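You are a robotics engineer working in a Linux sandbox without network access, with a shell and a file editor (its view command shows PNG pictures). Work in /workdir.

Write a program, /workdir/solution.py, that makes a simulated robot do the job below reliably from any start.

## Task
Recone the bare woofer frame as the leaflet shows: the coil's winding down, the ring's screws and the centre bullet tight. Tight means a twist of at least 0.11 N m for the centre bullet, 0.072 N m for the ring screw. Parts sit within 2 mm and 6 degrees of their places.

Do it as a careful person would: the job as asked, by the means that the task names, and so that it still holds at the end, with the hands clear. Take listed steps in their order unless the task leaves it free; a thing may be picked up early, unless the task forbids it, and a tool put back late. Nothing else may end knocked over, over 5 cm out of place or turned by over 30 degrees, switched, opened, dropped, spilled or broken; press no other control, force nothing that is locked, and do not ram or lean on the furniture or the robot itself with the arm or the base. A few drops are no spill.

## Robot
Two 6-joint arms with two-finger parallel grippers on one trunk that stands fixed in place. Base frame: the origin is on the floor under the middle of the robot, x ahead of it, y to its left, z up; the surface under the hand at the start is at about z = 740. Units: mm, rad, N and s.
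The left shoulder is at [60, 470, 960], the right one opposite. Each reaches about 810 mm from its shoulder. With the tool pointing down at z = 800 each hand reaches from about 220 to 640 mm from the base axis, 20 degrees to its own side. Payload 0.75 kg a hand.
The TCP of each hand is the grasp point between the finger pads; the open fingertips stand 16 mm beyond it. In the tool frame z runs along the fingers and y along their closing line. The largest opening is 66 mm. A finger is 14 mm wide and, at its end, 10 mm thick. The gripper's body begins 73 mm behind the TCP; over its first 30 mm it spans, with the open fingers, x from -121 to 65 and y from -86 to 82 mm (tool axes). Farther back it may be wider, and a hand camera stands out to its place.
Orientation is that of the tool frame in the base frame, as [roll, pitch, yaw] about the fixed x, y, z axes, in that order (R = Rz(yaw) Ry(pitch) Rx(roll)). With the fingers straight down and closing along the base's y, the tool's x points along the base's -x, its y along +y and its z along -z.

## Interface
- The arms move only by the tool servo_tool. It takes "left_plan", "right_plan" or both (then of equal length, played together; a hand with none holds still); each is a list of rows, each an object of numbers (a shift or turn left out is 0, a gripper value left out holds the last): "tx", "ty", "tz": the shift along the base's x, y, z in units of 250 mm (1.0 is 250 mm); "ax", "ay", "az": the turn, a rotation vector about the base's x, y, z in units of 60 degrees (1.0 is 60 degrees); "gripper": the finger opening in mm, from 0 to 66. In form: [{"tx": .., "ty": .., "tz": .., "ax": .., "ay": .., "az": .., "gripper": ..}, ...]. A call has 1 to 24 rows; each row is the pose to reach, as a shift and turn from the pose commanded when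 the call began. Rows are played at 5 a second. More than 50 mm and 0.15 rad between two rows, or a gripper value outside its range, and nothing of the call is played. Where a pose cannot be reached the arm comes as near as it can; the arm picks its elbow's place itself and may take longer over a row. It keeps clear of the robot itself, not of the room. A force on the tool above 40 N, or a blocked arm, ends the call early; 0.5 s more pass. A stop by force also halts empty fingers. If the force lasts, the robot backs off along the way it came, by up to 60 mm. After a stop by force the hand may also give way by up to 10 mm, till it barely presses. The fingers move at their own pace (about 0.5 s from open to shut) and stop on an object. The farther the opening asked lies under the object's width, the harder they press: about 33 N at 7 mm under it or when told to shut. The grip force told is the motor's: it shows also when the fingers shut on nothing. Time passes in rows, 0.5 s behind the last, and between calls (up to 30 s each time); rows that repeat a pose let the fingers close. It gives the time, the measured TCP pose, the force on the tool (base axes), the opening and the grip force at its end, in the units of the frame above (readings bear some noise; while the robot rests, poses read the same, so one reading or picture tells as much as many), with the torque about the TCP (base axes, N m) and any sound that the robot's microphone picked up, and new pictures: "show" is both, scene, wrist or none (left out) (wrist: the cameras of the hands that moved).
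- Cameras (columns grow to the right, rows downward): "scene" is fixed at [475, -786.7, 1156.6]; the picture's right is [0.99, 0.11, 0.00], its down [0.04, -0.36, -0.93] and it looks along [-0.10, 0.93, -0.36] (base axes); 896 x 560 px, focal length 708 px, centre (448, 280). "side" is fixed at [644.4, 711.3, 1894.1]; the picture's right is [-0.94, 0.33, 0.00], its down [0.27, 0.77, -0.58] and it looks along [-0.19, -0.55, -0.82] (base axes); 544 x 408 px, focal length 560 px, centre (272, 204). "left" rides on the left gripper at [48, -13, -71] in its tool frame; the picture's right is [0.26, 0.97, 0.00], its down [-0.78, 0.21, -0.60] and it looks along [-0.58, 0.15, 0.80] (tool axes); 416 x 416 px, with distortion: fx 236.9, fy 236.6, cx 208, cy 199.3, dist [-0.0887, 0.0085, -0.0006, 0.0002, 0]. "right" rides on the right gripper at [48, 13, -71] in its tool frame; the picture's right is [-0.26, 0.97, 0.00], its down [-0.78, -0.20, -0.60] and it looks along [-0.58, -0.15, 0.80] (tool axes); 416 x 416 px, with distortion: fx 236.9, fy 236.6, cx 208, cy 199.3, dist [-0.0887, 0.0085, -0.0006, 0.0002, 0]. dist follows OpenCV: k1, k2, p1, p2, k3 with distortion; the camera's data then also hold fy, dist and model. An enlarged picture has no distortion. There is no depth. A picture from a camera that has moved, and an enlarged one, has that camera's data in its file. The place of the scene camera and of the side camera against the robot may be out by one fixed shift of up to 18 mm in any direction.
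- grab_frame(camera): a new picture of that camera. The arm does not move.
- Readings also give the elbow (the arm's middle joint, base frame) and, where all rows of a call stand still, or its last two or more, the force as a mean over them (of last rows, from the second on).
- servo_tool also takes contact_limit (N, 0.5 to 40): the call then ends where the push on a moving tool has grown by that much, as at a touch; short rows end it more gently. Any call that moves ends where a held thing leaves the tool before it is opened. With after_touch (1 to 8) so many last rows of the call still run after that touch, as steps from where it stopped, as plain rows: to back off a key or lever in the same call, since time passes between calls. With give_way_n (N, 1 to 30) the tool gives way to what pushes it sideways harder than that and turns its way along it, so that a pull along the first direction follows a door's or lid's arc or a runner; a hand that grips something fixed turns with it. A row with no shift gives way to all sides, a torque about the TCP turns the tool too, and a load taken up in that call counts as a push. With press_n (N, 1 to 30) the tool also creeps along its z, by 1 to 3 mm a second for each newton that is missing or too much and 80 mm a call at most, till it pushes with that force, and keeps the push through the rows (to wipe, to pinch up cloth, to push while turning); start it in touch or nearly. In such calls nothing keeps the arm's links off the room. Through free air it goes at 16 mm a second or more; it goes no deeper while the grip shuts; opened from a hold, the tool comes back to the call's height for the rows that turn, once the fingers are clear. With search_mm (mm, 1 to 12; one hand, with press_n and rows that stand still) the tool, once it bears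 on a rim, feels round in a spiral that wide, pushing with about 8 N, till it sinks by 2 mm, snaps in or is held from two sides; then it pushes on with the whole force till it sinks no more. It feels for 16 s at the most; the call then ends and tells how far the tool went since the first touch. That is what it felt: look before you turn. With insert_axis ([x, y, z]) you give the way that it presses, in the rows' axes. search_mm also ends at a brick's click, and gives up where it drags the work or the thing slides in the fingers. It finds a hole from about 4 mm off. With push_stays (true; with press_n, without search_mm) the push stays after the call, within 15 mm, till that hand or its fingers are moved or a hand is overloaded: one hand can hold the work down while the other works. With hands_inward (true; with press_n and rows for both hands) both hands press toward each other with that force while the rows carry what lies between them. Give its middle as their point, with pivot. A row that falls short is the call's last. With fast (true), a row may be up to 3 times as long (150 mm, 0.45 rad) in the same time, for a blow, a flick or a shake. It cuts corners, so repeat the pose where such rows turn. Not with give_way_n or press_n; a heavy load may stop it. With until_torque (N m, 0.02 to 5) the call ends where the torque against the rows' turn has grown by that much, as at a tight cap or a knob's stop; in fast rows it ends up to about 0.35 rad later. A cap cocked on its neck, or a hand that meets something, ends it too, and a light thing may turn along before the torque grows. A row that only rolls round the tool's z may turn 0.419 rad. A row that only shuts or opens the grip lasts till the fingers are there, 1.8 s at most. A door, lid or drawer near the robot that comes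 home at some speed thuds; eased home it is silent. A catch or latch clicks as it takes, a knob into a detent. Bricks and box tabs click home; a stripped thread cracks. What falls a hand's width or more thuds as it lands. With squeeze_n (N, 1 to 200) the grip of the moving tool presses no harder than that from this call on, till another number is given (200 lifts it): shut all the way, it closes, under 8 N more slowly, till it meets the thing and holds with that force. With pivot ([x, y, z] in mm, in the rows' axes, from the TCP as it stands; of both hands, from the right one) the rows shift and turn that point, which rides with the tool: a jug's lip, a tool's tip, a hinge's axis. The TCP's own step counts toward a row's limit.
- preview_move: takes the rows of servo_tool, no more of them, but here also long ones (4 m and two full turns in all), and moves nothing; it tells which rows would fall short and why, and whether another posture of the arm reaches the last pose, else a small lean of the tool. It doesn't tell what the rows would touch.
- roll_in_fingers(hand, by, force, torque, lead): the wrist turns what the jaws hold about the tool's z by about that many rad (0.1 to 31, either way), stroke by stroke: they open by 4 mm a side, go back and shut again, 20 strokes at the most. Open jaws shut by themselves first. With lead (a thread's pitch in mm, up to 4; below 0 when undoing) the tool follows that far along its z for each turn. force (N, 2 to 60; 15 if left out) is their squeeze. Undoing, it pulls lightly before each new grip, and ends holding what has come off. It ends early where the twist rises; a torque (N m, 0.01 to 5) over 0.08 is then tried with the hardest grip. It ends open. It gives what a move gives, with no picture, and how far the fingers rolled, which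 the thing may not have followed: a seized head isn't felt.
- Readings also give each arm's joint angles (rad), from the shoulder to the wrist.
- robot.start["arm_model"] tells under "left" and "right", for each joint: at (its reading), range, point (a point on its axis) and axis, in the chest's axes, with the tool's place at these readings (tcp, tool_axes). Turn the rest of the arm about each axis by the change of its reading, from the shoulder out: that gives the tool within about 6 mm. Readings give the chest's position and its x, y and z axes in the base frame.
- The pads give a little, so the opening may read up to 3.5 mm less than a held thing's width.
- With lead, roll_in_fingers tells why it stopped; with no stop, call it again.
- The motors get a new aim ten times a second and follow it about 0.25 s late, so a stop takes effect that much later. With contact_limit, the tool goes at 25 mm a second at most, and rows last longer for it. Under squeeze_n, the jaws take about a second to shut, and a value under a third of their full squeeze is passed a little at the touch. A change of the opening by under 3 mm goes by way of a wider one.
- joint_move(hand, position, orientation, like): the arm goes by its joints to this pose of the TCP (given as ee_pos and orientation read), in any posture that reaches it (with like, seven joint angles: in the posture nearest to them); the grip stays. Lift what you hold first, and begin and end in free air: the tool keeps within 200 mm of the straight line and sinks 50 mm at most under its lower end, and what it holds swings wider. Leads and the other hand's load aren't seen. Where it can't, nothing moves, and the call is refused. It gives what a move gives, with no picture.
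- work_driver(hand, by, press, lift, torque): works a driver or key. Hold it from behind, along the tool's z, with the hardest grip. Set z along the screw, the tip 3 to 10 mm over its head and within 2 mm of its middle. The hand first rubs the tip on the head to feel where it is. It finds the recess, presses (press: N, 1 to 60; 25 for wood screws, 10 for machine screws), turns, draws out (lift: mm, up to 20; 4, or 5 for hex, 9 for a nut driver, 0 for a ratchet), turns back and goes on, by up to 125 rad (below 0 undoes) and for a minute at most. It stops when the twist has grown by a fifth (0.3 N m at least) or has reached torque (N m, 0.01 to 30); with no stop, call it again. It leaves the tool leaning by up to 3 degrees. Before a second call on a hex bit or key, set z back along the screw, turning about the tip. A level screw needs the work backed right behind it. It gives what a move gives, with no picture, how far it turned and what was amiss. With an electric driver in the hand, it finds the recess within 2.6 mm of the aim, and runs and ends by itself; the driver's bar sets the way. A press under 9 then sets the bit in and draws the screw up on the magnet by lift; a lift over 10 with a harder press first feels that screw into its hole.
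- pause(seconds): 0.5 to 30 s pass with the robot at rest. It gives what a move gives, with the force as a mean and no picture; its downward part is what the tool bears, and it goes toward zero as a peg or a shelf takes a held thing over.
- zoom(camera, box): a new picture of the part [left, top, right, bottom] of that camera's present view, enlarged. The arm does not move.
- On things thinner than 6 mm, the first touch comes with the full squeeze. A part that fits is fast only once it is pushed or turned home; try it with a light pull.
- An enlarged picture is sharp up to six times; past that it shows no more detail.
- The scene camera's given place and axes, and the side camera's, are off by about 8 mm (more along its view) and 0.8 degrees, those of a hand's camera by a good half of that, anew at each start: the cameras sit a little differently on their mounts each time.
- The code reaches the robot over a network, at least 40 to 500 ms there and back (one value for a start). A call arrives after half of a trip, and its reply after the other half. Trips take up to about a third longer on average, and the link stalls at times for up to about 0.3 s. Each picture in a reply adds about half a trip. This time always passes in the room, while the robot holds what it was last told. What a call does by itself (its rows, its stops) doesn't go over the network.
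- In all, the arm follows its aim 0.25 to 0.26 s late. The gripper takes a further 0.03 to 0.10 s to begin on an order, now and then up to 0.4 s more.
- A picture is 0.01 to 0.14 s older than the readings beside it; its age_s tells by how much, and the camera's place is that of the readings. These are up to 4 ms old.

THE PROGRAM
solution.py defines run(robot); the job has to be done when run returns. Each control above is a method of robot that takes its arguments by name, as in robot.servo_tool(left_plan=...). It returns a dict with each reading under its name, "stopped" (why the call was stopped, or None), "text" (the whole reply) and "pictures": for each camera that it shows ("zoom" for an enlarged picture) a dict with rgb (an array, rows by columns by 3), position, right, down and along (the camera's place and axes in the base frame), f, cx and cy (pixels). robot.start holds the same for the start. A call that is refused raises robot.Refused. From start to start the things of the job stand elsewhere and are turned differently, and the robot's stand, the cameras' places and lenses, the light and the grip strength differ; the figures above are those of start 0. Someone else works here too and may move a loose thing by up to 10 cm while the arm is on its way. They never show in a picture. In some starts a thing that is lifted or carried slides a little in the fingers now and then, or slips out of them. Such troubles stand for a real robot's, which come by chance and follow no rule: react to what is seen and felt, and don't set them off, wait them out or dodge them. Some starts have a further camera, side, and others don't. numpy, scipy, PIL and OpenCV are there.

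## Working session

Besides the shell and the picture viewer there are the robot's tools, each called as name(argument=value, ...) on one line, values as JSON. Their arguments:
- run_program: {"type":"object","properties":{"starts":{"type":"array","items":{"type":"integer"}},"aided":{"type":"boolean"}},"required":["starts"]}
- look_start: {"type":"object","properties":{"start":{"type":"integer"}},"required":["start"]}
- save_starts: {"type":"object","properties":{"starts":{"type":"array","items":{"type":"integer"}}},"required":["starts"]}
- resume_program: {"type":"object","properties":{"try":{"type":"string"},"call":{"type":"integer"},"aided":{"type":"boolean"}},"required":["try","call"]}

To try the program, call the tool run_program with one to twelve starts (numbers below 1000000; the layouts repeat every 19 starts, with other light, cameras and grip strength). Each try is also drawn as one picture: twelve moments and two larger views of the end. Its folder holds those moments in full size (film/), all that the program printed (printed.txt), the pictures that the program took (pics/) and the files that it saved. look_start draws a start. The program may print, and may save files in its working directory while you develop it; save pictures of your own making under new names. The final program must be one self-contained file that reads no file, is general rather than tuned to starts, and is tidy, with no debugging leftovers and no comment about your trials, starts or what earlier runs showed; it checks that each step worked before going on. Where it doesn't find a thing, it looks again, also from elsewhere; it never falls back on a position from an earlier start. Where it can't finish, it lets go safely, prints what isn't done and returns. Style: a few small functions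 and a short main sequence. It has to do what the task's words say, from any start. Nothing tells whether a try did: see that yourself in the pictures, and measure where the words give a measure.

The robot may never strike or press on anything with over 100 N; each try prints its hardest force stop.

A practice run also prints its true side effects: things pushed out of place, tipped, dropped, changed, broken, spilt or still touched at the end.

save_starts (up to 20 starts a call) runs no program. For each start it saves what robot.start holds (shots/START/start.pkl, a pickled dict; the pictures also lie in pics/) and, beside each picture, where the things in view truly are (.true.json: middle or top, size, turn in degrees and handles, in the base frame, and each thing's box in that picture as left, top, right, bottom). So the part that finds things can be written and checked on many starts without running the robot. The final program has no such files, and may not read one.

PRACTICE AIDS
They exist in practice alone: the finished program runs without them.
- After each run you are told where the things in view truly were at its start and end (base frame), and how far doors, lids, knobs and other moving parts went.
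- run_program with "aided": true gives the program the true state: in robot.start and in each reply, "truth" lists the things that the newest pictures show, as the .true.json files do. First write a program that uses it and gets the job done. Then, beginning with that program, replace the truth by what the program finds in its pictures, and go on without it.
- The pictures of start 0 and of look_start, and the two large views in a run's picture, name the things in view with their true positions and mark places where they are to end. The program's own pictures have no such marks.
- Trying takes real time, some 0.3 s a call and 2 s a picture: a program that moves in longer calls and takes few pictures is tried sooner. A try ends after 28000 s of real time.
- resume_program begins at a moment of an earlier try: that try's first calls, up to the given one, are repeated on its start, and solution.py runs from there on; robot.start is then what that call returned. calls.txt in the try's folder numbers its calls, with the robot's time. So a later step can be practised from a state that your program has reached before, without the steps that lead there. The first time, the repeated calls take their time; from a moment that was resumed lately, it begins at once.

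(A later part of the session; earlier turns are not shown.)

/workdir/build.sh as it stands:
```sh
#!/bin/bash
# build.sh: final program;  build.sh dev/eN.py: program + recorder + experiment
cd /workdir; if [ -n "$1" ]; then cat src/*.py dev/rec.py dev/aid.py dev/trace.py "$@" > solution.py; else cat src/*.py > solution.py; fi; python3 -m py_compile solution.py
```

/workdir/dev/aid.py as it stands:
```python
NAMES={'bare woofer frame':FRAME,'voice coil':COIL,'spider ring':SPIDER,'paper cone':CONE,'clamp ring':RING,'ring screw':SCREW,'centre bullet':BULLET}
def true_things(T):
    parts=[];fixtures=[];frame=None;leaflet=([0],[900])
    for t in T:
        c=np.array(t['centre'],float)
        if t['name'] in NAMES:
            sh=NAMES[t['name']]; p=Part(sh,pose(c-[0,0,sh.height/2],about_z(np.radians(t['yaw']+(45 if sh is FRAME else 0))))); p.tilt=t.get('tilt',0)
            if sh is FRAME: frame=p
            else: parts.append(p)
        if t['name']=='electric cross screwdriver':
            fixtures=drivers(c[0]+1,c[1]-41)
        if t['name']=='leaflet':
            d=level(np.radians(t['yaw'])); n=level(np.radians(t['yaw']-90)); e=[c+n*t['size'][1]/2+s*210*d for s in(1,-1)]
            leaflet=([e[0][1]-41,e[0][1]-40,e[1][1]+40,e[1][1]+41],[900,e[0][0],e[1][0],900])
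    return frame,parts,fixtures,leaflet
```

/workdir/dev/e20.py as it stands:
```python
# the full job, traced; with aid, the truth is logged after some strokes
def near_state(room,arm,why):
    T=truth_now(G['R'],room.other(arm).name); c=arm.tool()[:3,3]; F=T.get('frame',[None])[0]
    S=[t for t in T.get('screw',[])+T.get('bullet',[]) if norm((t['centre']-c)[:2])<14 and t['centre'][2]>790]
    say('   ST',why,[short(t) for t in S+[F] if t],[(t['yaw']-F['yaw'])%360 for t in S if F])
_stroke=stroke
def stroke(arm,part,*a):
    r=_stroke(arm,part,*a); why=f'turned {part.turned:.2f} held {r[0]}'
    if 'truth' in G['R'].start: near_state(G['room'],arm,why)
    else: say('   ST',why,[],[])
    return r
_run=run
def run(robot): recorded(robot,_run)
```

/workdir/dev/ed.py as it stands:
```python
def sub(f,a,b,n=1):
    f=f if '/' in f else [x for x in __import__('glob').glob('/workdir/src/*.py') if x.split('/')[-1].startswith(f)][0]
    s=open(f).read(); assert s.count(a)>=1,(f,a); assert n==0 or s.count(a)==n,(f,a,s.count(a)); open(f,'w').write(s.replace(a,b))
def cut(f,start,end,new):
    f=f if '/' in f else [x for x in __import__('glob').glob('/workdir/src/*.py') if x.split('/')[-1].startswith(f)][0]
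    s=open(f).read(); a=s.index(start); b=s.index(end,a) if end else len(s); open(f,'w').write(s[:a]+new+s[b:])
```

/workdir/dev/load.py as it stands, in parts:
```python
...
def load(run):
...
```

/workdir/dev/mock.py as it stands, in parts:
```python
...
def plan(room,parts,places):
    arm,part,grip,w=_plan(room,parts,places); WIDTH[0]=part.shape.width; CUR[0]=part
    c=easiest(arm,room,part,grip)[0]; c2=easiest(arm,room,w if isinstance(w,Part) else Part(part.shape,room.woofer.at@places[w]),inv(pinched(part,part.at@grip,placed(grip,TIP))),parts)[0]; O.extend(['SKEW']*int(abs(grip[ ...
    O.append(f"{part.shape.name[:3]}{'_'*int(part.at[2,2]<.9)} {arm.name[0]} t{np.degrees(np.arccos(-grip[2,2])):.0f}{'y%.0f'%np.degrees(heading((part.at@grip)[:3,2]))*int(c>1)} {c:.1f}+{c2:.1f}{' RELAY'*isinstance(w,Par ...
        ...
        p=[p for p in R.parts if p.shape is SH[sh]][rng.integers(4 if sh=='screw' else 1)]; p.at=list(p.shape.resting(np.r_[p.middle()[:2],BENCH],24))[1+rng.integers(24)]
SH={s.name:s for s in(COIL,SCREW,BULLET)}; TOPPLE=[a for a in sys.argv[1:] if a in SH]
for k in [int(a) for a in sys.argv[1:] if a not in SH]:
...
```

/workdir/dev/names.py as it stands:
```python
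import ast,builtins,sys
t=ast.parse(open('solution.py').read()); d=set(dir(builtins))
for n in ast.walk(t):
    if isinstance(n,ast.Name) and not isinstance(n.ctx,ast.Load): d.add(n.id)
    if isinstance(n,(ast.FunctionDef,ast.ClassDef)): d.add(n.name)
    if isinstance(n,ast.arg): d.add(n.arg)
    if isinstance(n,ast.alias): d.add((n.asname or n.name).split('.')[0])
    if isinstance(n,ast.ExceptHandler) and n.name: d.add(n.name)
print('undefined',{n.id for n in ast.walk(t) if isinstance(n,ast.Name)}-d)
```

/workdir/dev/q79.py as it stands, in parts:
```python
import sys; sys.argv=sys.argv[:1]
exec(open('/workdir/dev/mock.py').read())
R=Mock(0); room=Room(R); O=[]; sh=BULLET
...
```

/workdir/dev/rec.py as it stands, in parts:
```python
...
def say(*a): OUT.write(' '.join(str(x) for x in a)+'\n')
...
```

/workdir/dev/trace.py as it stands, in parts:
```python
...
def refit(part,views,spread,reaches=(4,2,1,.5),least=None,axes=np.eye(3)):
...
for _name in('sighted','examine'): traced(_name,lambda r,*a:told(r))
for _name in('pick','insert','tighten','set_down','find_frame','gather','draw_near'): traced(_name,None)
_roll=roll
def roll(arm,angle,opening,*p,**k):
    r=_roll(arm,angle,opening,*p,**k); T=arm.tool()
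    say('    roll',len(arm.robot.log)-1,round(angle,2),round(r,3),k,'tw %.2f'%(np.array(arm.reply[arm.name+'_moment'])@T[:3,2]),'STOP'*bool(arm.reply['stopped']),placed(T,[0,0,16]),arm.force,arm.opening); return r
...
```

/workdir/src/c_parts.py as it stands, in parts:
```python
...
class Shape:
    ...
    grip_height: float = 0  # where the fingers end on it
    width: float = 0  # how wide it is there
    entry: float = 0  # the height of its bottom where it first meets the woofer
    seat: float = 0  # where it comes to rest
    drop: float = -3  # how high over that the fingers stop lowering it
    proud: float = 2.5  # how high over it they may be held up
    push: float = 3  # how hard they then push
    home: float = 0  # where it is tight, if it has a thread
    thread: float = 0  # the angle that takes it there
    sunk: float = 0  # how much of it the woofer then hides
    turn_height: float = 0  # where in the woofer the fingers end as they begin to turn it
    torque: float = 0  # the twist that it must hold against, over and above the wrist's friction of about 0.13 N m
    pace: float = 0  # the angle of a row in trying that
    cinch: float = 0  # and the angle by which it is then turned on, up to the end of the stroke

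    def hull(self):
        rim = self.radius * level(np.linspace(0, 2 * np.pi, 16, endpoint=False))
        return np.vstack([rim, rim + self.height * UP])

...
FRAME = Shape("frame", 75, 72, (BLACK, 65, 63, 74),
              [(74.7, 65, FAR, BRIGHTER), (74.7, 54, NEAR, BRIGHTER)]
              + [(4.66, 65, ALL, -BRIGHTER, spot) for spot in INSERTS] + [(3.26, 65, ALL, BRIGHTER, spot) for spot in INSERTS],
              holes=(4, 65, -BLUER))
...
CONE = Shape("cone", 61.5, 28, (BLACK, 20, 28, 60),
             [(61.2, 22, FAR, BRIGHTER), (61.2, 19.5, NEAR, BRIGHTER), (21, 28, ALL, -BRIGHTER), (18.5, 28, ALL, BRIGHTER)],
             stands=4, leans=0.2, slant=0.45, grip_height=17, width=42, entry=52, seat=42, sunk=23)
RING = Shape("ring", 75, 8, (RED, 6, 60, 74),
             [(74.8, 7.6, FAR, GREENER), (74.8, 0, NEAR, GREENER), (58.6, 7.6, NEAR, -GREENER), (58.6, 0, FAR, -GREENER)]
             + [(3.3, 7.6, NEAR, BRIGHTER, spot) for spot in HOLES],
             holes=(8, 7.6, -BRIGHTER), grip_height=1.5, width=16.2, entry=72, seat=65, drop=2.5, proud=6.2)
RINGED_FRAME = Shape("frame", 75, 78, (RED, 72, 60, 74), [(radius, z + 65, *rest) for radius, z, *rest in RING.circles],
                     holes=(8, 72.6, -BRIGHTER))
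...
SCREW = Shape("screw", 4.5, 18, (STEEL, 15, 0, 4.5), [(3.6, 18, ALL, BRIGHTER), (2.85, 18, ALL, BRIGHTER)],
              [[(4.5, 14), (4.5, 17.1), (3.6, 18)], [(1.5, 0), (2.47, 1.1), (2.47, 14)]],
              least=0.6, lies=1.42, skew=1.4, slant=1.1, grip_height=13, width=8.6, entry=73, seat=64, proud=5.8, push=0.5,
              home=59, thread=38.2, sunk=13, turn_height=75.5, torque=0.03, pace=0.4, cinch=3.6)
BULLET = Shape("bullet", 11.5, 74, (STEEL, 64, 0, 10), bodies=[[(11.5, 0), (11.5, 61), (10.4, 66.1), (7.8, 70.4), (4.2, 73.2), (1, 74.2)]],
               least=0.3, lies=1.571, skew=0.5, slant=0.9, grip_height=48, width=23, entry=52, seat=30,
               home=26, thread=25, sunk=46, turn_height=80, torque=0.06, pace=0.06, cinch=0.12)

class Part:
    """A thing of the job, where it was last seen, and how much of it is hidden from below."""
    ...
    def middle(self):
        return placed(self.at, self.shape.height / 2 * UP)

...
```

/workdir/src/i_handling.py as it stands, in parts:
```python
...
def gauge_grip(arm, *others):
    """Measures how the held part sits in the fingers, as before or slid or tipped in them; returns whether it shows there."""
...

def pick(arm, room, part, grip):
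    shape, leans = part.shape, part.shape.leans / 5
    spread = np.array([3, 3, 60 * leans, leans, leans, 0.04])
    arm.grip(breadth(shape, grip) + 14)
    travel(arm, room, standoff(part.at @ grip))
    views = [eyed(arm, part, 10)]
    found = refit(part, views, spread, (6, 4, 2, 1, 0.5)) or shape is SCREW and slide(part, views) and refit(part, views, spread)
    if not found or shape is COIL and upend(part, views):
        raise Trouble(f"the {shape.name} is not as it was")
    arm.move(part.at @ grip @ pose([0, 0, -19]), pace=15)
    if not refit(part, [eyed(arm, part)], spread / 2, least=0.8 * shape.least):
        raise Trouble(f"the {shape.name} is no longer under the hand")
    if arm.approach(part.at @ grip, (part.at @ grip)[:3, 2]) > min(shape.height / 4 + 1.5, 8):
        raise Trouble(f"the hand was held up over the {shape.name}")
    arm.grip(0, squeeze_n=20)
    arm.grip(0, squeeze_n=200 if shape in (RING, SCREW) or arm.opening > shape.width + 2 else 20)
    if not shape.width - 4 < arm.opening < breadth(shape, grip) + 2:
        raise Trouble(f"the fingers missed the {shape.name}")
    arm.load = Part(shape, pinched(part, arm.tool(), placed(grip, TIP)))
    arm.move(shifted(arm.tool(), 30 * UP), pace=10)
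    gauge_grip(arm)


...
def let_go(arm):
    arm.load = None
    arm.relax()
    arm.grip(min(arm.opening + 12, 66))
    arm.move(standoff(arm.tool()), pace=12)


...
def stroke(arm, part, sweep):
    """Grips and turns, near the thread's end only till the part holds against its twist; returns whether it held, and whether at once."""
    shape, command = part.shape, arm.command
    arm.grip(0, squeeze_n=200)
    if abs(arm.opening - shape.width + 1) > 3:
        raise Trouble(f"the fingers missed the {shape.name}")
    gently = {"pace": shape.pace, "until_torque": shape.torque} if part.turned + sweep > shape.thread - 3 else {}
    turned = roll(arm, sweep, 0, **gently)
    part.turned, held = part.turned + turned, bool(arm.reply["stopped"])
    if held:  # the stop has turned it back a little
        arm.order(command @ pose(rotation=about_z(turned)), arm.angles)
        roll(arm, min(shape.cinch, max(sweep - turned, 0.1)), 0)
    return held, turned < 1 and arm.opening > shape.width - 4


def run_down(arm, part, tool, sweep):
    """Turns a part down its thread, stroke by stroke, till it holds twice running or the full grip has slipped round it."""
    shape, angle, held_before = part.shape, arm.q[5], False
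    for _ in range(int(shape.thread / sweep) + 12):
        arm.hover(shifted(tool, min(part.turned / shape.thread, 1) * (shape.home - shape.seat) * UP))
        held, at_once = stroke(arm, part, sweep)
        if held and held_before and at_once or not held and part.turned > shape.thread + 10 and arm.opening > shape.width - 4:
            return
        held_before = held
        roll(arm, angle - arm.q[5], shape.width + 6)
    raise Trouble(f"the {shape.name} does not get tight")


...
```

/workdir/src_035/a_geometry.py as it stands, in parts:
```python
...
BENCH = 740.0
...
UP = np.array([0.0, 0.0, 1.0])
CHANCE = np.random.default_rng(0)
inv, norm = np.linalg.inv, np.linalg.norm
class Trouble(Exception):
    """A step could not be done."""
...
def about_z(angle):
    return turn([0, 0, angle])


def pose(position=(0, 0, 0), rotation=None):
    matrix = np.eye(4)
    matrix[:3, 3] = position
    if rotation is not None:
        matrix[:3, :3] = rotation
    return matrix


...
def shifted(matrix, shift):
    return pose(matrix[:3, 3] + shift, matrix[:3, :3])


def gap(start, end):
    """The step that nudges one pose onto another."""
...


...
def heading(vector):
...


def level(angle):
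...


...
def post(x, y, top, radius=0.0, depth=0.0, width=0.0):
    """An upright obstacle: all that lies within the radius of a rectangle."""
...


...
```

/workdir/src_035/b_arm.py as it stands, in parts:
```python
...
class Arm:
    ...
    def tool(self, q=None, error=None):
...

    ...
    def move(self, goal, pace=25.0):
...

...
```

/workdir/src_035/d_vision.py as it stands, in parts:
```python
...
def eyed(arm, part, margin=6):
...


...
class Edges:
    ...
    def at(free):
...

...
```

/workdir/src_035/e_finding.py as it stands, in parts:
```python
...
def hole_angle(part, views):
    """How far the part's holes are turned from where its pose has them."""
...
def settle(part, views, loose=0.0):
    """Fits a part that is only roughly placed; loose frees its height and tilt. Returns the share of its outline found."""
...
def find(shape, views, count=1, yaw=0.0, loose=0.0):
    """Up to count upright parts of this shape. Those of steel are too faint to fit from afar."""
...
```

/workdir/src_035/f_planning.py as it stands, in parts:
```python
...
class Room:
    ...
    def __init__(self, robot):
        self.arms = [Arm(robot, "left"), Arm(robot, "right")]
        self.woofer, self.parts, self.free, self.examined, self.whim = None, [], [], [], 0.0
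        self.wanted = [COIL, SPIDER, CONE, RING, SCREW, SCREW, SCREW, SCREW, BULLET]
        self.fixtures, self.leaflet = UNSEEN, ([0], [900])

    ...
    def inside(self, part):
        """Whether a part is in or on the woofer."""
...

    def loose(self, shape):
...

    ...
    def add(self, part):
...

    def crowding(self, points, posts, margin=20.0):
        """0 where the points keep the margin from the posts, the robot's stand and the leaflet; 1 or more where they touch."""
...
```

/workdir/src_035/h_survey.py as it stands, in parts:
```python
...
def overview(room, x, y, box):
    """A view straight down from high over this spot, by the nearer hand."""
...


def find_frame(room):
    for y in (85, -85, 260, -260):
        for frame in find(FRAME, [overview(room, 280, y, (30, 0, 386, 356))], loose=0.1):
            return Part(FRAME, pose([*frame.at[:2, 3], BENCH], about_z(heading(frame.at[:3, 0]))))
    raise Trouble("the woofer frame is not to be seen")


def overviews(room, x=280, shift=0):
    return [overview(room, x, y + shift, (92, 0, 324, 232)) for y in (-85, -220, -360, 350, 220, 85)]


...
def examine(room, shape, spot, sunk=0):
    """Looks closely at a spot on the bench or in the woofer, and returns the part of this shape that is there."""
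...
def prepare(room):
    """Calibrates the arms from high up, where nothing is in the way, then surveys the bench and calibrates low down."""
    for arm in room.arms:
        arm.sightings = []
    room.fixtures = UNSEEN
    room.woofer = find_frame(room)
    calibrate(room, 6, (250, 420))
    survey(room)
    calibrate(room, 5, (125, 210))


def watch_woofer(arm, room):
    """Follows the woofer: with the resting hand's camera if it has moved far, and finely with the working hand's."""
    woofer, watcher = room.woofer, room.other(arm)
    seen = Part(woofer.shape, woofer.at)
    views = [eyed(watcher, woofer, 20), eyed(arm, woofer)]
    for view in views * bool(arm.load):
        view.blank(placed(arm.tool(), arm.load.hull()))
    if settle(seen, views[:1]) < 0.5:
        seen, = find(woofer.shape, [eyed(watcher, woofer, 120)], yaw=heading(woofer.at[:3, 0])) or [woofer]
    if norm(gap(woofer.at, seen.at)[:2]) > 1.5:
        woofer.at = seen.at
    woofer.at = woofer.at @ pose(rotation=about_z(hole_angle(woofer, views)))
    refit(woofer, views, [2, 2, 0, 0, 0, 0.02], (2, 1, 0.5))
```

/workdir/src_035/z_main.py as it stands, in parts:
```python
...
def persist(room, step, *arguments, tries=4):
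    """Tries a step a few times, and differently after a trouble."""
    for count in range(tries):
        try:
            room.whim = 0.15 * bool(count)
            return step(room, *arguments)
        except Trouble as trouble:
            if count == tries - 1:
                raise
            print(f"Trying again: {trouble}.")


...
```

```bash
cd /workdir && cat src/e_finding.py | sed -n 1,115p; python3 - <<'E'
import re,glob,collections
c=collections.Counter()
for f in sorted(glob.glob('runs/03[235]_start*/out.txt')):
    s=None
    for l in open(f):
        m=re.match(r'\s+fit (watch_woofer\S*) frame (\[.*?\]) \[.*?\] \[.*?\] (\S+)',l)
        if m and m[1].endswith('/s'): s=float(m[3])
        elif m:
            k=(s<.5,float(m[3])==0); c[k]+=1
            if k[1] or k[0]: print(f[5:-8],m[2],s,m[3])
print(c)
E
```

```text
# ---------------------------------------------------------------- finding

CELL = 1.5
PLAN = np.stack(np.meshgrid(np.arange(200, 700, CELL), np.arange(-560, 500, CELL), [0.0], indexing="ij"), -1)[:, :, 0]
WORK_AREA = (abs(PLAN - [460, 0, 0]) < [195, 440, 1]).all(axis=2)


def known_mean(layers):
    count = np.isfinite(layers).sum(axis=0)
    return np.where(count, np.nansum(layers, axis=0) / np.maximum(count, 1), np.nan)


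def tone_plan(views, tone, height):
    """How well a plan of the bench, drawn at this height over it, shows a tone in the mean of the views."""
    plans = []
    for view in views:
        tones = (view.colours - view.bench) @ np.array([GREENER, BLUER, BRIGHTER]).T
        likeness = np.exp(-np.sum(((tones - tone[0]) / tone[1]) ** 2, axis=2)).astype(np.float32)
        axes = np.array([[0, CELL, 0], [CELL, 0, 0], PLAN[0, 0] + (BENCH + height) * UP - view.camera()[:3, 3]]).T
        lens = np.array([[view.f, 0, view.middle[0]], [0, view.f, view.middle[1]], [0, 0, 1]])
        plans.append(cv2.warpPerspective(likeness, lens @ view.camera()[:3, :3].T @ axes, PLAN.shape[1::-1],
                                         flags=cv2.INTER_LINEAR | cv2.WARP_INVERSE_MAP, borderValue=np.nan))
    return known_mean(plans)


def ring_mean(plan, inner, outer):
    """The mean of a plan on a ring round each point, where enough of it is seen."""
    line = np.arange(-int(outer / CELL), int(outer / CELL) + 1) * CELL
    radii = np.hypot(line[:, None], line[None])
    kernel = ((radii >= inner) & (radii <= outer)).astype(np.float32)
    seen, total = (cv2.filter2D(layer.astype(np.float32), -1, kernel, borderType=cv2.BORDER_CONSTANT)
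                   for layer in (np.isfinite(plan), np.nan_to_num(plan)))
    return np.where(seen > 0.35 * kernel.sum(), total / np.maximum(seen, 1), np.nan)


def spots(views, shape, fallen=False):
    """Places on the bare bench where the shape's mark shows, the likeliest first."""
    tone, height, inner, outer = shape.mark
    height, clear = height + shape.stands, outer + 4
    if fallen:
        height, inner, clear = min(shape.mark[1], shape.radius), inner * (not shape.lies), max(outer, shape.height / 2) + 4
    plan = tone_plan(views, tone, height)
    score = ring_mean(plan, inner, outer) - 1.5 * np.nan_to_num(ring_mean(plan, clear, clear + 6))
    score = np.nan_to_num(score) * (ring_mean(tone_plan(views, BARE, height), clear, clear + 21) > (0.15 if fallen else 0.25))
    score *= (score > (0.17 if tone is STEEL and not fallen else 0.08)) * (0.4 + 0.6 * WORK_AREA)
    while score.max() > 0:
        spot = PLAN.reshape(-1, 3)[score.argmax()]
        yield spot + BENCH * UP
        score[norm(PLAN - spot, axis=2) < clear + 6] = 0


def hole_angle(part, views):
    """How far the part's holes are turned from where its pose has them."""
    count, z, colour = part.shape.holes
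    angles = np.radians(np.arange(360))
    points = placed(part.at, (HOLE_CIRCLE + np.arange(-4, 5))[:, None, None] * level(angles) + z * UP)
    shades = np.vstack([view.sample(view.pixels(points)) @ colour for view in views])
    folded = np.nan_to_num(known_mean((shades - np.nanmedian(shades)).reshape(-1, 360 // count)))
    return wrapped(angles[np.argmax(sum(np.roll(folded, shift) for shift in range(-3, 4)))], 2 * np.pi / count)


def settle(part, views, loose=0.0):
    """Fits a part that is only roughly placed; loose frees its height and tilt. Returns the share of its outline found."""
    leans, widest = part.shape.leans + loose, part.shape.radius / 2
    spread = [4, 4, 30 * leans, leans, leans, 0.1 * (part.at[2, 2] < 0.9)]
    refit(part, views, spread, np.minimum((10, 6, 4, 2), widest), least=0.1)
    if part.shape.holes:
        part.at, spread[5] = part.at @ pose(rotation=about_z(hole_angle(part, views))), 0.03
    return refit(part, views, spread, np.minimum((3, 2, 1, 0.5), widest))


def find(shape, views, count=1, yaw=0.0, loose=0.0):
    """Up to count upright parts of this shape. Those of steel are too faint to fit from afar."""
    parts = []
    for spot in islice(spots(views, shape), count + 3):
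        part = Part(shape, pose(spot + shape.stands * UP, about_z(yaw)))
        if len(parts) < count and (shape.mark[0] is STEEL or settle(part, views, loose)):
            parts.append(part)
    return parts


def slide(part, views):
    """Shifts a part sideways to where its outline crosses the most edges, and returns how marked these are."""
    step = max(part.shape.radius, part.shape.height) / 20
    shifts, marked = step * np.mgrid[-15:16, -15:16, 0:1].reshape(3, -1).T, 0
    for view in views:
        camera = inv(part.at) @ view.camera()
        points, normals, _ = part.shape.outline(camera[:3, 3], part.sunk)
        points, normals = placed(part.at, points) + shifts[:, None], normals @ part.at[:3, :3].T
        normals *= step / norm(normals, axis=1, keepdims=True)
        change = view.sample(view.pixels(points + normals)) - view.sample(view.pixels(points - normals))
        marked += np.minimum(np.nan_to_num(norm(change, axis=2) + 3 * abs(change @ GREENER)), 0.5).mean(axis=1)
    part.at = shifted(part.at, shifts[marked.argmax()])
    return marked.max()


def upend(part, views):
    """Turns the coil's pose end over end, and says so, if its red winding shows at the top."""
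    redder = 0
    for view in views:
        camera = placed(inv(part.at), view.camera()[:3, 3])
        side = 14.3 * level(heading(camera) + np.linspace(-0.6, 0.6, 9)) + np.array([6, 34])[:, None, None] * UP
        ends = np.median(view.sample(view.pixels(placed(part.at, side))) @ GREENER, axis=1)
        redder += np.nan_to_num(ends[0] - ends[1]) * max(0, norm(camera[:2]) - 20) / norm(camera)
    if redder > 0.02:
        part.at = part.at @ pose(COIL.height * UP, about_y(np.pi))
    return redder > 0.02


def recognise(shape, poses, views, sunk=0):
    """The part that the views show in about one of these poses, if they show one."""
    guesses = sorted((Part(shape, at, sunk) for at in poses), key=lambda part: -slide(part, views))[:4]
    shares = [settle(part, views, 0.03 if shape.lies else 0.1) for part in guesses]
032_start57 [403, 404] 0.0 0.0
032_start64 [910, 911] 0.49 0.65
032_start65 [593, 594] 0.49 0.54
032_start65 [701, 702] 0.48 0.5
032_start65 [809, 810] 0.45 0.47
032_start65 [934, 935] 0.49 0.62
032_start65 [1018, 1019] 0.49 0.65
032_start65 [1027, 1028] 0.49 0.62
032_start65 [1113, 1114] 0.49 0.64
032_start65 [1142, 1143] 0.49 0.68
032_start66 [303, 304] 0.0 0.0
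032_start68 [563, 564] 0.53 0.0
032_start73 [495, 496] 0.47 0.51
032_start73 [596, 597] 0.48 0.6
032_start73 [726, 727] 0.48 0.61
033_start76 [178, 179] 0.0 0.85
033_start80 [447, 448] 0.56 0.0
033_start80 [551, 552] 0.49 0.52
033_start80 [880, 881] 0.49 0.54
033_start80 [1009, 1010] 0.47 0.47
033_start80 [1122, 1123] 0.48 0.57
033_start80 [1131, 1132] 0.47 0.59
033_start80 [1196, 1197] 0.47 0.56
033_start87 [517, 518] 0.48 0.56
033_start89 [610, 611] 0.48 0.47
033_start93 [604, 605] 0.48 0.52
033_start93 [688, 689] 0.48 0.59
033_start93 [828, 829] 0.48 0.62
033_start93 [983, 984] 0.47 0.63
033_start93 [1052, 1053] 0.47 0.62
033_start95 [468, 469] 0.48 0.53
033_start95 [490, 491] 0.48 0.47
033_start95 [499, 500] 0.48 0.47
033_start95 [597, 598] 0.47 0.58
033_start95 [607, 608] 0.45 0.52
033_start95 [721, 722] 0.47 0.62
033_start95 [730, 731] 0.48 0.58
033_start95 [813, 814] 0.48 0.55
033_start98 [573, 574] 0.48 0.51
033_start98 [657, 658] 0.47 0.51
033_start98 [863, 864] 0.49 0.54
035_start193 [656, 657] 0.49 0.52
035_start197 [865, 866] 0.0 0.51
035_start199 [488, 489] 0.49 0.56
035_start202 [475, 476] 0.53 0.0
035_start208 [378, 379] 0.49 0.44
035_start208 [577, 578] 0.49 0.53
035_start208 [755, 756] 0.49 0.47
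Counter({(False, False): 1057, (True, False): 43, (False, True): 3, (True, True): 2})
```

```bash
cd /workdir && grep -v "^      c" runs/032_start57/out.txt | grep -B6 -A8 "watch_woofer frame \[403" | cut -c1-190; echo; grep -v "^      c" runs/032_start66/out.txt | grep -B5 -A8 "watch_woofer frame \[303" | cut -c1-190; grep -n "def refit" -A16 src/d_vision.py; grep -n "def eyed" -A12 src/d_vision.py;  grep -n "def look" -A14 src/d_vision.py
```

```text
  fit gauge_grip ring [388] [0. 0. 0.] [0. 0. 0.] 0.0 at [358.6 -39.6 828.5] true [361.0, -39.0, 837.0] y-84 t0
    approach insert -0.65
    approach insert 3.25
> sighted 403 t 562.2 w 852 cpu 42 right ring
  fit watch_woofer/s frame [403] [0. 0. 0.] [0. 0. 0.] 0.0 at [365.7 -43.8 779. ] true [361.0, -39.0, 776.0] y-85 t0
  fit find/s frame [405] [-0.25 -0.19  0.  ] [ 0.   0.  -0.3] 0.62 at [366.  -44.8 779. ]
  fit watch_woofer frame [403, 404] [0. 0. 0.] [0. 0. 0.] 0.0 at [366.  -44.8 779. ] true [361.0, -39.0, 776.0] y-85 t0
  fit sighted ring [406, 407] [-3.4  11.95  6.86] [-0.   0.1  0. ] 0.6 at [362.6 -32.9 815.9] true [365.0, -32.0, 816.0] y-84 t0
> examine 408 t 562.2 w 862 cpu 43 ring [366. -45. 805.]
  fit recognise/s ring [411, 415, 419] [-0.04  0.15  0.11] [-0.2 -0.3  0. ] 0.69 at [362.2 -32.2 816.7] true [365.0, -32.0, 816.0] y-84 t0
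  fit recognise/s ring [411, 415, 419] [-0.05  0.15  0.1 ] [-0.2 -0.3  0. ] 0.69 at [362.2 -32.2 816.7] true [365.0, -32.0, 816.0] y-84 t0
  fit recognise/s ring [411, 415, 419] [-0.05  0.15  0.1 ] [-0.2 -0.3  0. ] 0.69 at [362.2 -32.2 816.7] true [365.0, -32.0, 816.0] y-84 t0
  fit recognise/s ring [411, 415, 419] [-0.04  0.14  0.09] [-0.2 -0.3  0. ] 0.69 at [362.2 -32.2 816.7] true [365.0, -32.0, 816.0] y-84 t0
< examine ring [362.2 -32.2 816.7] t0
< sighted ring [362.2 -32.2 816.7] t0

    approach insert -0.05
    approach insert 3.26
> sighted 303 t 452.3 w 603 cpu 39 right ring
  fit watch_woofer/s frame [303] [0. 0. 0.] [0. 0. 0.] 0.0 at [378.1 -27.2 779. ] true [369.0, -19.0, 776.0] y-90 t0
  fit find/s frame [305] [-0.14 -0.11  0.  ] [0.  0.  0.1] 0.61 at [378.2 -28.  779. ]
  fit watch_woofer frame [303, 304] [0. 0. 0.] [0. 0. 0.] 0.0 at [378.2 -28.  779. ] true [369.0, -19.0, 776.0] y-90 t0
  fit sighted ring [306, 307] [-3.84 11.83  7.36] [ 0.   0.1 -0.1] 0.76 at [374.4 -16.2 816.4] true [371.0, -15.0, 816.0] y-45 t0
> examine 308 t 452.3 w 611 cpu 40 ring [378. -28. 805.]
  fit recognise/s ring [310, 314, 318] [ 0.16 -0.03  0.1 ] [-0.   0.1  0.2] 0.72 at [374.3 -16.1 816.6] true [371.0, -15.0, 816.0] y-45 t0
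  fit recognise/s ring [310, 314, 318] [ 0.17 -0.03  0.1 ] [-0.   0.1  0.2] 0.72 at [374.3 -16.1 816.6] true [371.0, -15.0, 816.0] y-45 t0
  fit recognise/s ring [310, 314, 318] [ 0.17 -0.03  0.1 ] [-0.   0.1  0.2] 0.72 at [374.3 -16.1 816.6] true [371.0, -15.0, 816.0] y-45 t0
  fit recognise/s ring [310, 314, 318] [ 0.17 -0.03  0.1 ] [-0.   0.1  0.2] 0.72 at [374.3 -16.1 816.6] true [371.0, -15.0, 816.0] y-45 t0
< examine ring [374.3 -16.1 816.6] t0
< sighted ring [374.3 -16.1 816.6] t0
120:def refit(part, views, spread, reaches=(4, 2, 1, 0.5), least=None, axes=np.eye(3)):
121-    """Moves a part, free by spread along and about the axes, to suit the views; returns the share of its outline found, or 0."""
122-    def at(free):
123-        return nudged(part.at, np.kron(np.eye(2), axes) @ (free * spread))
124-
125-    def misses(free):
126-        tried = at(free)
127-        return np.concatenate([free] + [tamed(e.misses(tried), max(0.5, reach / e.pixel / e.blur / 4)) for e in edges])
128-
129-    views, free = [view for view in views if view.shows(part)], np.zeros(6)
130-    for reach in reaches:
131-        edges = [Edges(view, part, at(free), reach) for view in views]
132-        free = least_squares(misses, free, max_nfev=8, ftol=1e-3).x
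133-    share = sum(np.sum(abs(e.misses(at(free))) < max(1, 0.3 / e.pixel / e.blur)) for e in edges) / max(sum(e.visible for e in edges), 30)
134-    if share < (least or part.shape.least):
135-        return 0.0
136-    part.at = at(free)
62:def eyed(arm, part, margin=6):
63-    return look(arm, part.middle(), np.hypot(part.shape.radius, part.shape.height / 2) + margin)
64-
65-
66-def agreed(rises, normals):
67-    """Where, on its line across the outline, each edge lies at the one shift of the picture that suits most of them."""
68-    middle = (rises.shape[1] - 1) / 2
69-    shifts = np.mgrid[-middle:middle:41j, -middle:middle:41j].reshape(2, -1)
70-    places = np.rint(middle + normals @ shifts[:, norm(shifts, axis=0) <= middle]).astype(int)
71-    votes = np.take_along_axis(np.minimum(rises, 0.3), places, axis=1).sum(axis=0)
72-    return places[:, votes.argmax()]
73-
74-
53:def look(arm, point, radius):
54-    """A view of a ball of this radius round a point, from where the hand is."""
55-    size = len(arm.lens["rgb"])
56-    pixel, depth = lens_pixel(arm, point)
57-    half = np.clip(radius * arm.lens["f"] / depth, size / 12, size / 2)
58-    pixel = np.clip(pixel, half, size - half)
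59-    return View(arm, np.r_[pixel - half, pixel + half])
60-
61-
62-def eyed(arm, part, margin=6):
63-    return look(arm, part.middle(), np.hypot(part.shape.radius, part.shape.height / 2) + margin)
64-
65-
66-def agreed(rises, normals):
67-    """Where, on its line across the outline, each edge lies at the one shift of the picture that suits most of them."""
```

```bash
cd /workdir && cat > /tmp/e.py <<'E'
exec(open('dev/ed.py').read())
sub('c','''    thread: float = 0  # the angle that takes it there
''','''    thread: float = 0  # the angle that takes it there
    surplus: float = 0  # how much farther the fingers turn, slipping round it, before they try its twist
''')
sub('c','home=59, thread=38.2, sunk=13,','home=59, thread=38.2, surplus=13, sunk=13,')
sub('c','home=26, thread=25, sunk=46,','home=26, thread=25, surplus=-3, sunk=46,')
sub('i','if part.turned + sweep > shape.thread - 3 else {}','if part.turned + sweep > shape.thread + shape.surplus else {}')
sub('i','        roll(arm, min(shape.cinch, max(sweep - turned, 0.1)), 0)','        part.turned += roll(arm, min(shape.cinch, max(sweep - turned, 0.1)), 0)')
sub('i','''    shape, angle, held_before = part.shape, arm.q[5], False
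    for _ in range(int(shape.thread / sweep) + 12):''','''    shape, angle, held_before = part.shape, arm.q[5], False
    ample = shape.thread + shape.surplus + 13
    for _ in range(int(ample / sweep) + 9):''')
sub('i','part.turned > shape.thread + 10 and','part.turned > ample and')
sub('i','''    arm.move(shifted(arm.tool(), 30 * UP), pace=10)
    gauge_grip(arm)
''','''    lift(arm, room, part)
    gauge_grip(arm)
''')
sub('i','''def pick(arm, room, part, grip):''','''def lift(arm, room, part):
    """Lifts the held part, drawing it out first if it lies under the frame's rim."""
    away, start = (part.middle() - room.woofer.middle())[:2], arm.tool()
    under_rim = FRAME.radius + part.post()[3] + 8 - norm(away)
    if under_rim > 0 and not room.inside(part):
        start = shifted(start, under_rim * level(heading(away)))
        arm.move(shifted(start, 8 * UP), pace=6)
    arm.move(shifted(start, 30 * UP), pace=10)


def pick(arm, room, part, grip):''')
cut('h','def find_frame(room):','def overviews(','''def find_woofer(room, shapes, yaw=0.0):
    """Finds the woofer, in one of these shapes, from high up."""
    for y in (85, -85, 260, -260):
        views = [overview(room, 280, y, (30, 0, 386, 356))]
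        for seen in (seen for shape in shapes for seen in find(shape, views, yaw=yaw, loose=0.1)):
            room.woofer, room.astray = Part(seen.shape, pose([*seen.at[:2, 3], BENCH], about_z(heading(seen.at[:3, 0])))), False
            return
    raise Trouble("the woofer frame is not to be seen")


''')
sub('h','    room.woofer = find_frame(room)\n','    find_woofer(room, [FRAME])\n')
s=open('src/h_survey.py').read(); i=s.index('    if settle(seen, views[:1]) < 0.5:')
s=s[:i]+'''    found = [seen] if settle(seen, views[:1]) >= 0.5 else find(woofer.shape, [eyed(watcher, woofer, 120)], yaw=heading(woofer.at[:3, 0]))
    seen.at = found[0].at if found and norm(gap(woofer.at, found[0].at)[:2]) > 1.5 else woofer.at
    seen.at = seen.at @ pose(rotation=about_z(hole_angle(seen, views)))
    if not refit(seen, views, [2, 2, 0, 0, 0, 0.02], (2, 1, 0.5)) and not found:
        room.astray = True
        raise Trouble("the woofer is not where it was")
    woofer.at = seen.at
'''
open('src/h_survey.py','w').write(s)
sub('f','''        self.woofer, self.parts, self.free, self.examined, self.whim = None, [], [], [], 0.0
''','''        self.woofer, self.astray, self.whim = None, False, 0.0
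        self.parts, self.free, self.examined = [], [], []
''')
sub('z','''            room.whim = 0.15 * bool(count)
''','''            room.whim = 0.15 * bool(count)
            if room.astray:
                find_woofer(room, [room.woofer.shape, FRAME], heading(room.woofer.at[:3, 0]))
''')
E
cat dev/ed.py; python3 /tmp/e.py; sed -i "s/'find_frame'/'find_woofer'/" dev/trace.py; sed -n '/^def find_woofer/,/^def overviews/p;/^def watch_woofer/,$p' src/h_survey.py; grep -n "def heading" -A3 src/a_geometry.py; grep -n "def post" -A4 src/a_geometry.py; awk 'length>140' src/*.py
```

```text
def sub(f,a,b,n=1):
    f=f if '/' in f else [x for x in __import__('glob').glob('/workdir/src/*.py') if x.split('/')[-1].startswith(f)][0]
    s=open(f).read(); assert s.count(a)>=1,(f,a); assert n==0 or s.count(a)==n,(f,a,s.count(a)); open(f,'w').write(s.replace(a,b))
def cut(f,start,end,new):
    f=f if '/' in f else [x for x in __import__('glob').glob('/workdir/src/*.py') if x.split('/')[-1].startswith(f)][0]
    s=open(f).read(); a=s.index(start); b=s.index(end,a) if end else len(s); open(f,'w').write(s[:a]+new+s[b:])
def find_woofer(room, shapes, yaw=0.0):
    """Finds the woofer, in one of these shapes, from high up."""
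    for y in (85, -85, 260, -260):
        views = [overview(room, 280, y, (30, 0, 386, 356))]
        for seen in (seen for shape in shapes for seen in find(shape, views, yaw=yaw, loose=0.1)):
            room.woofer, room.astray = Part(seen.shape, pose([*seen.at[:2, 3], BENCH], about_z(heading(seen.at[:3, 0])))), False
            return
    raise Trouble("the woofer frame is not to be seen")


def overviews(room, x=280, shift=0):
def watch_woofer(arm, room):
    """Follows the woofer: with the resting hand's camera if it has moved far, and finely with the working hand's."""
    woofer, watcher = room.woofer, room.other(arm)
    seen = Part(woofer.shape, woofer.at)
    views = [eyed(watcher, woofer, 20), eyed(arm, woofer)]
    for view in views * bool(arm.load):
        view.blank(placed(arm.tool(), arm.load.hull()))
    found = [seen] if settle(seen, views[:1]) >= 0.5 else find(woofer.shape, [eyed(watcher, woofer, 120)], yaw=heading(woofer.at[:3, 0]))
    seen.at = found[0].at if found and norm(gap(woofer.at, found[0].at)[:2]) > 1.5 else woofer.at
    seen.at = seen.at @ pose(rotation=about_z(hole_angle(seen, views)))
    if not refit(seen, views, [2, 2, 0, 0, 0, 0.02], (2, 1, 0.5)) and not found:
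        room.astray = True
        raise Trouble("the woofer is not where it was")
    woofer.at = seen.at
71:def heading(vector):
72-    return np.arctan2(vector[1], vector[0])
73-
74-
83:def post(x, y, top, radius=0.0, depth=0.0, width=0.0):
84-    """An upright obstacle: all that lies within the radius of a rectangle."""
85-    return x, y, top, radius, depth / 2, width / 2
86-
87-
```

```bash
cd /workdir && export OMP_NUM_THREADS=1 OPENBLAS_NUM_THREADS=1 && cat >> dev/e20.py <<'E'
E
cp dev/e20.py dev/e24.py && cat >> dev/e24.py <<'E'
_mount=mount
def mount(room,shape):
    k=int(abs(room.woofer.at[0,3]*10))%4
    if shape is (CONE,SCREW,BULLET,None)[G.setdefault('k',k)]:
        was=room.woofer.at; find_woofer(room,[room.woofer.shape,FRAME],heading(was[:3,0])); say('REFOUND',room.woofer.shape is RINGED_FRAME,gap(was,room.woofer.at))
    _mount(room,shape)
E
(python3 dev/mock.py 0 3 > /tmp/m1.txt 2>&1 &) ; python3 dev/mock.py 11 14 > /tmp/m2.txt 2>&1; sleep 20; cat /tmp/m1.txt /tmp/m2.txt; python3 - <<'E'
import pickle,numpy as np
L=pickle.load(open('/workdir/dev/layouts.pkl','rb')); R={'voice coil':14.5,'spider ring':29,'paper cone':61.5,'clamp ring':75,'ring screw':4.5,'centre bullet':11.5}
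for k in range(19):
    F=[t for t in L[k] if t['name']=='bare woofer frame'][0]['centre']
    print(k,sorted((round(np.hypot(t['centre'][0]-F[0],t['centre'][1]-F[1])-75-R[t['name']]),t['name']) for t in L[k] if t['name'] in R)[0],end='; ')
E
```

```text
0 coi l t8 0.0+0.0 | spi l t8 0.0+0.0 | con l t8 0.0+0.0 | rin r t0 0.0+0.0 | scr r t0 0.1+0.0 | scr l t16 0.0+0.0 | scr r t32 0.1+0.0 | scr r t40 0.1+0.0 | [r 3.6 t0 s465] | [r 3.6 t0 s542] | [r 3.6 t0 s532] | [l 3.6 t0 s572] | SKEW | bul r t32 0.7+0.0 | [r 3.6 t0 s533] 
    sim 1830 calls 939 sights 26 span 589 worst (0.4, 'bullet', ['follow', '<genexpr>'], array([ 595., -180.,  842.])) cpu 56
3 coi l t16 0.0+0.0 | spi l t16 0.0+0.0 | con l t16 0.0+0.0 | rin r t0 0.0+0.0 | scr l t0 0.0+0.0 | scr r t0 0.0+0.0 | scr l t8 0.0+0.0 | scr l t24 0.0+0.0 | [r 3.6 t0 s488] | [l 3.6 t0 s545] | [r 3.6 t0 s559] | DRAW 23 | [l 3.6 t0 s568] | bul l t32 0.0+0.0 | [r 3.6 t0 s561] 
    sim 1885 calls 969 sights 26 span 582 worst (0.09, 'bullet', ['follow', 'insert'], array([377., -10., 880.])) cpu 42
11 coi l t0 0.0+0.0 | spi l t0 0.0+0.0 | con l t0 0.0+0.0 | rin r t0 0.0+0.0 | scr r t0 0.0+0.0 | scr l t0 0.0+0.0 | scr r t32 0.0+0.0 | scr l t0 0.8+0.0 | [l 3.6 t0 s443] | [l 3.6 t0 s500] | [l 3.6 t0 s525] | [l 3.6 t0 s575] | bul l t8 0.0+0.0 | [l 3.6 t0 s509] 
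    sim 1794 calls 925 sights 26 span 587 worst (0.06, 'bullet', ['follow', 'insert'], array([342.,  55., 882.])) cpu 47
14 coi l t8 0.0+0.0 | spi l t8 0.0+0.0 | con l t8 0.0+0.0 | rin r t0 0.0+0.0 | scr r t0 0.0+0.0 | scr r t0 0.0+0.0 | scr l t0 0.0+0.0 | scr l t8 0.0+0.0 | [r 3.6 t0 s493] | [l 3.6 t0 s507] | [r 3.6 t0 s543] | [l 3.6 t0 s568] | bul l t16 0.0+0.0 | [r 3.6 t0 s558] 
    sim 1824 calls 944 sights 26 span 582 worst (0.19, 'ring', ['follow', 'move'], array([ 352., -153.,  775.])) cpu 42
0 (29, 'clamp ring'); 1 (40, 'voice coil'); 2 (44, 'voice coil'); 3 (74, 'clamp ring'); 4 (29, 'ring screw'); 5 (45, 'ring screw'); 6 (47, 'clamp ring'); 7 (50, 'centre bullet'); 8 (52, 'ring screw'); 9 (23, 'ring screw'); 10 (32, 'clamp ring'); 11 (24, 'ring screw'); 12 (27, 'ring screw'); 13 (39, 'voice coil'); 14 (41, 'ring screw'); 15 (39, 'centre bullet'); 16 (56, 'ring screw'); 17 (48, 'ring screw'); 18 (56, 'ring screw'); 
```

```bash
cd /workdir && export OMP_NUM_THREADS=1 OPENBLAS_NUM_THREADS=1 && cat >> dev/e24.py <<'E'
_mount2=mount
def mount(room,shape):
    if shape is RING and room.loose(RING) and G.setdefault('under',CHANCE.random()*0+int(abs(room.woofer.at[1,3]*10))%2):
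        ring=room.loose(RING)[0]; c=room.woofer.middle(); u=level(heading(ring.middle()-c)); goal=np.r_[c[:2],ring.middle()[2]]+126*u
        posts=np.array(room.fixtures+[p.post() for p in room.parts if p is not ring])
        if not room.crowding(np.linspace(ring.middle(),goal,9),posts,84):
            try:
                arm,part,grip,_=plan(room,[ring],[pose(RING.seat*UP)]); keep=lift
                def shove(arm,room,part):
                    d=(goal-part.middle())*[1,1,0]; arm.move(shifted(arm.tool(),d+2*UP),pace=6); part.at=shifted(part.at,d)
                globals()['lift']=shove
                try: pick(arm,room,part,grip)
                finally: globals()['lift']=keep; let_go(arm)
                say('SHOVED',goal.round()); room.parts.remove(part); room.add(examine(room,RING,np.r_[goal[:2],BENCH]))
            except Trouble as t: say('SHOVE TROUBLE',t)
    _mount2(room,shape)
E
./build.sh dev/e24.py && python3 dev/names.py && sed -i 's/G.get(.limit.,5600)/G.get("limit",6000)/' dev/trace.py && ./build.sh dev/e24.py && rm -rf src_038 && cp -r src src_038 && cat > /tmp/mk.py <<'E'
s=open('/workdir/dev/mock.py').read()
s=s.replace("SH={s.name","G={}\ndef say(*a): print(*a)\nt=open('/workdir/dev/e24.py').read(); exec(t[t.index('_mount=mount'):].replace('int(abs(room.woofer.at[1,3]*10))%2','1').replace('G.setdefault(\\'k\\',k)','0'))\nSH={s.name")
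exec(s)
E
timeout 300 python3 /tmp/mk.py 6 2>&1 | tail -8
```

```text
undefined set()
Trying again: the ring is not to be seen.
Trying again: the ring is not to be seen.
Trying again: the ring is not to be seen.
Trying again: the ring is not to be seen.
Trying again: the ring is not to be seen.
Stopped: the ring is not to be seen. Not done: ring, screw, bullet.
6 coi r t8 0.0+0.0 | spi r t24 0.1+0.0 | con l t8 0.0+0.0 RELAY | con r t0 0.0+0.0 | rin r t0 0.0+0.0 
    sim 834 calls 306 sights 26 span 582 worst (1.0, 'ring', ['follow', 'move'], array([ 345., -201.,  757.])) cpu 27
```

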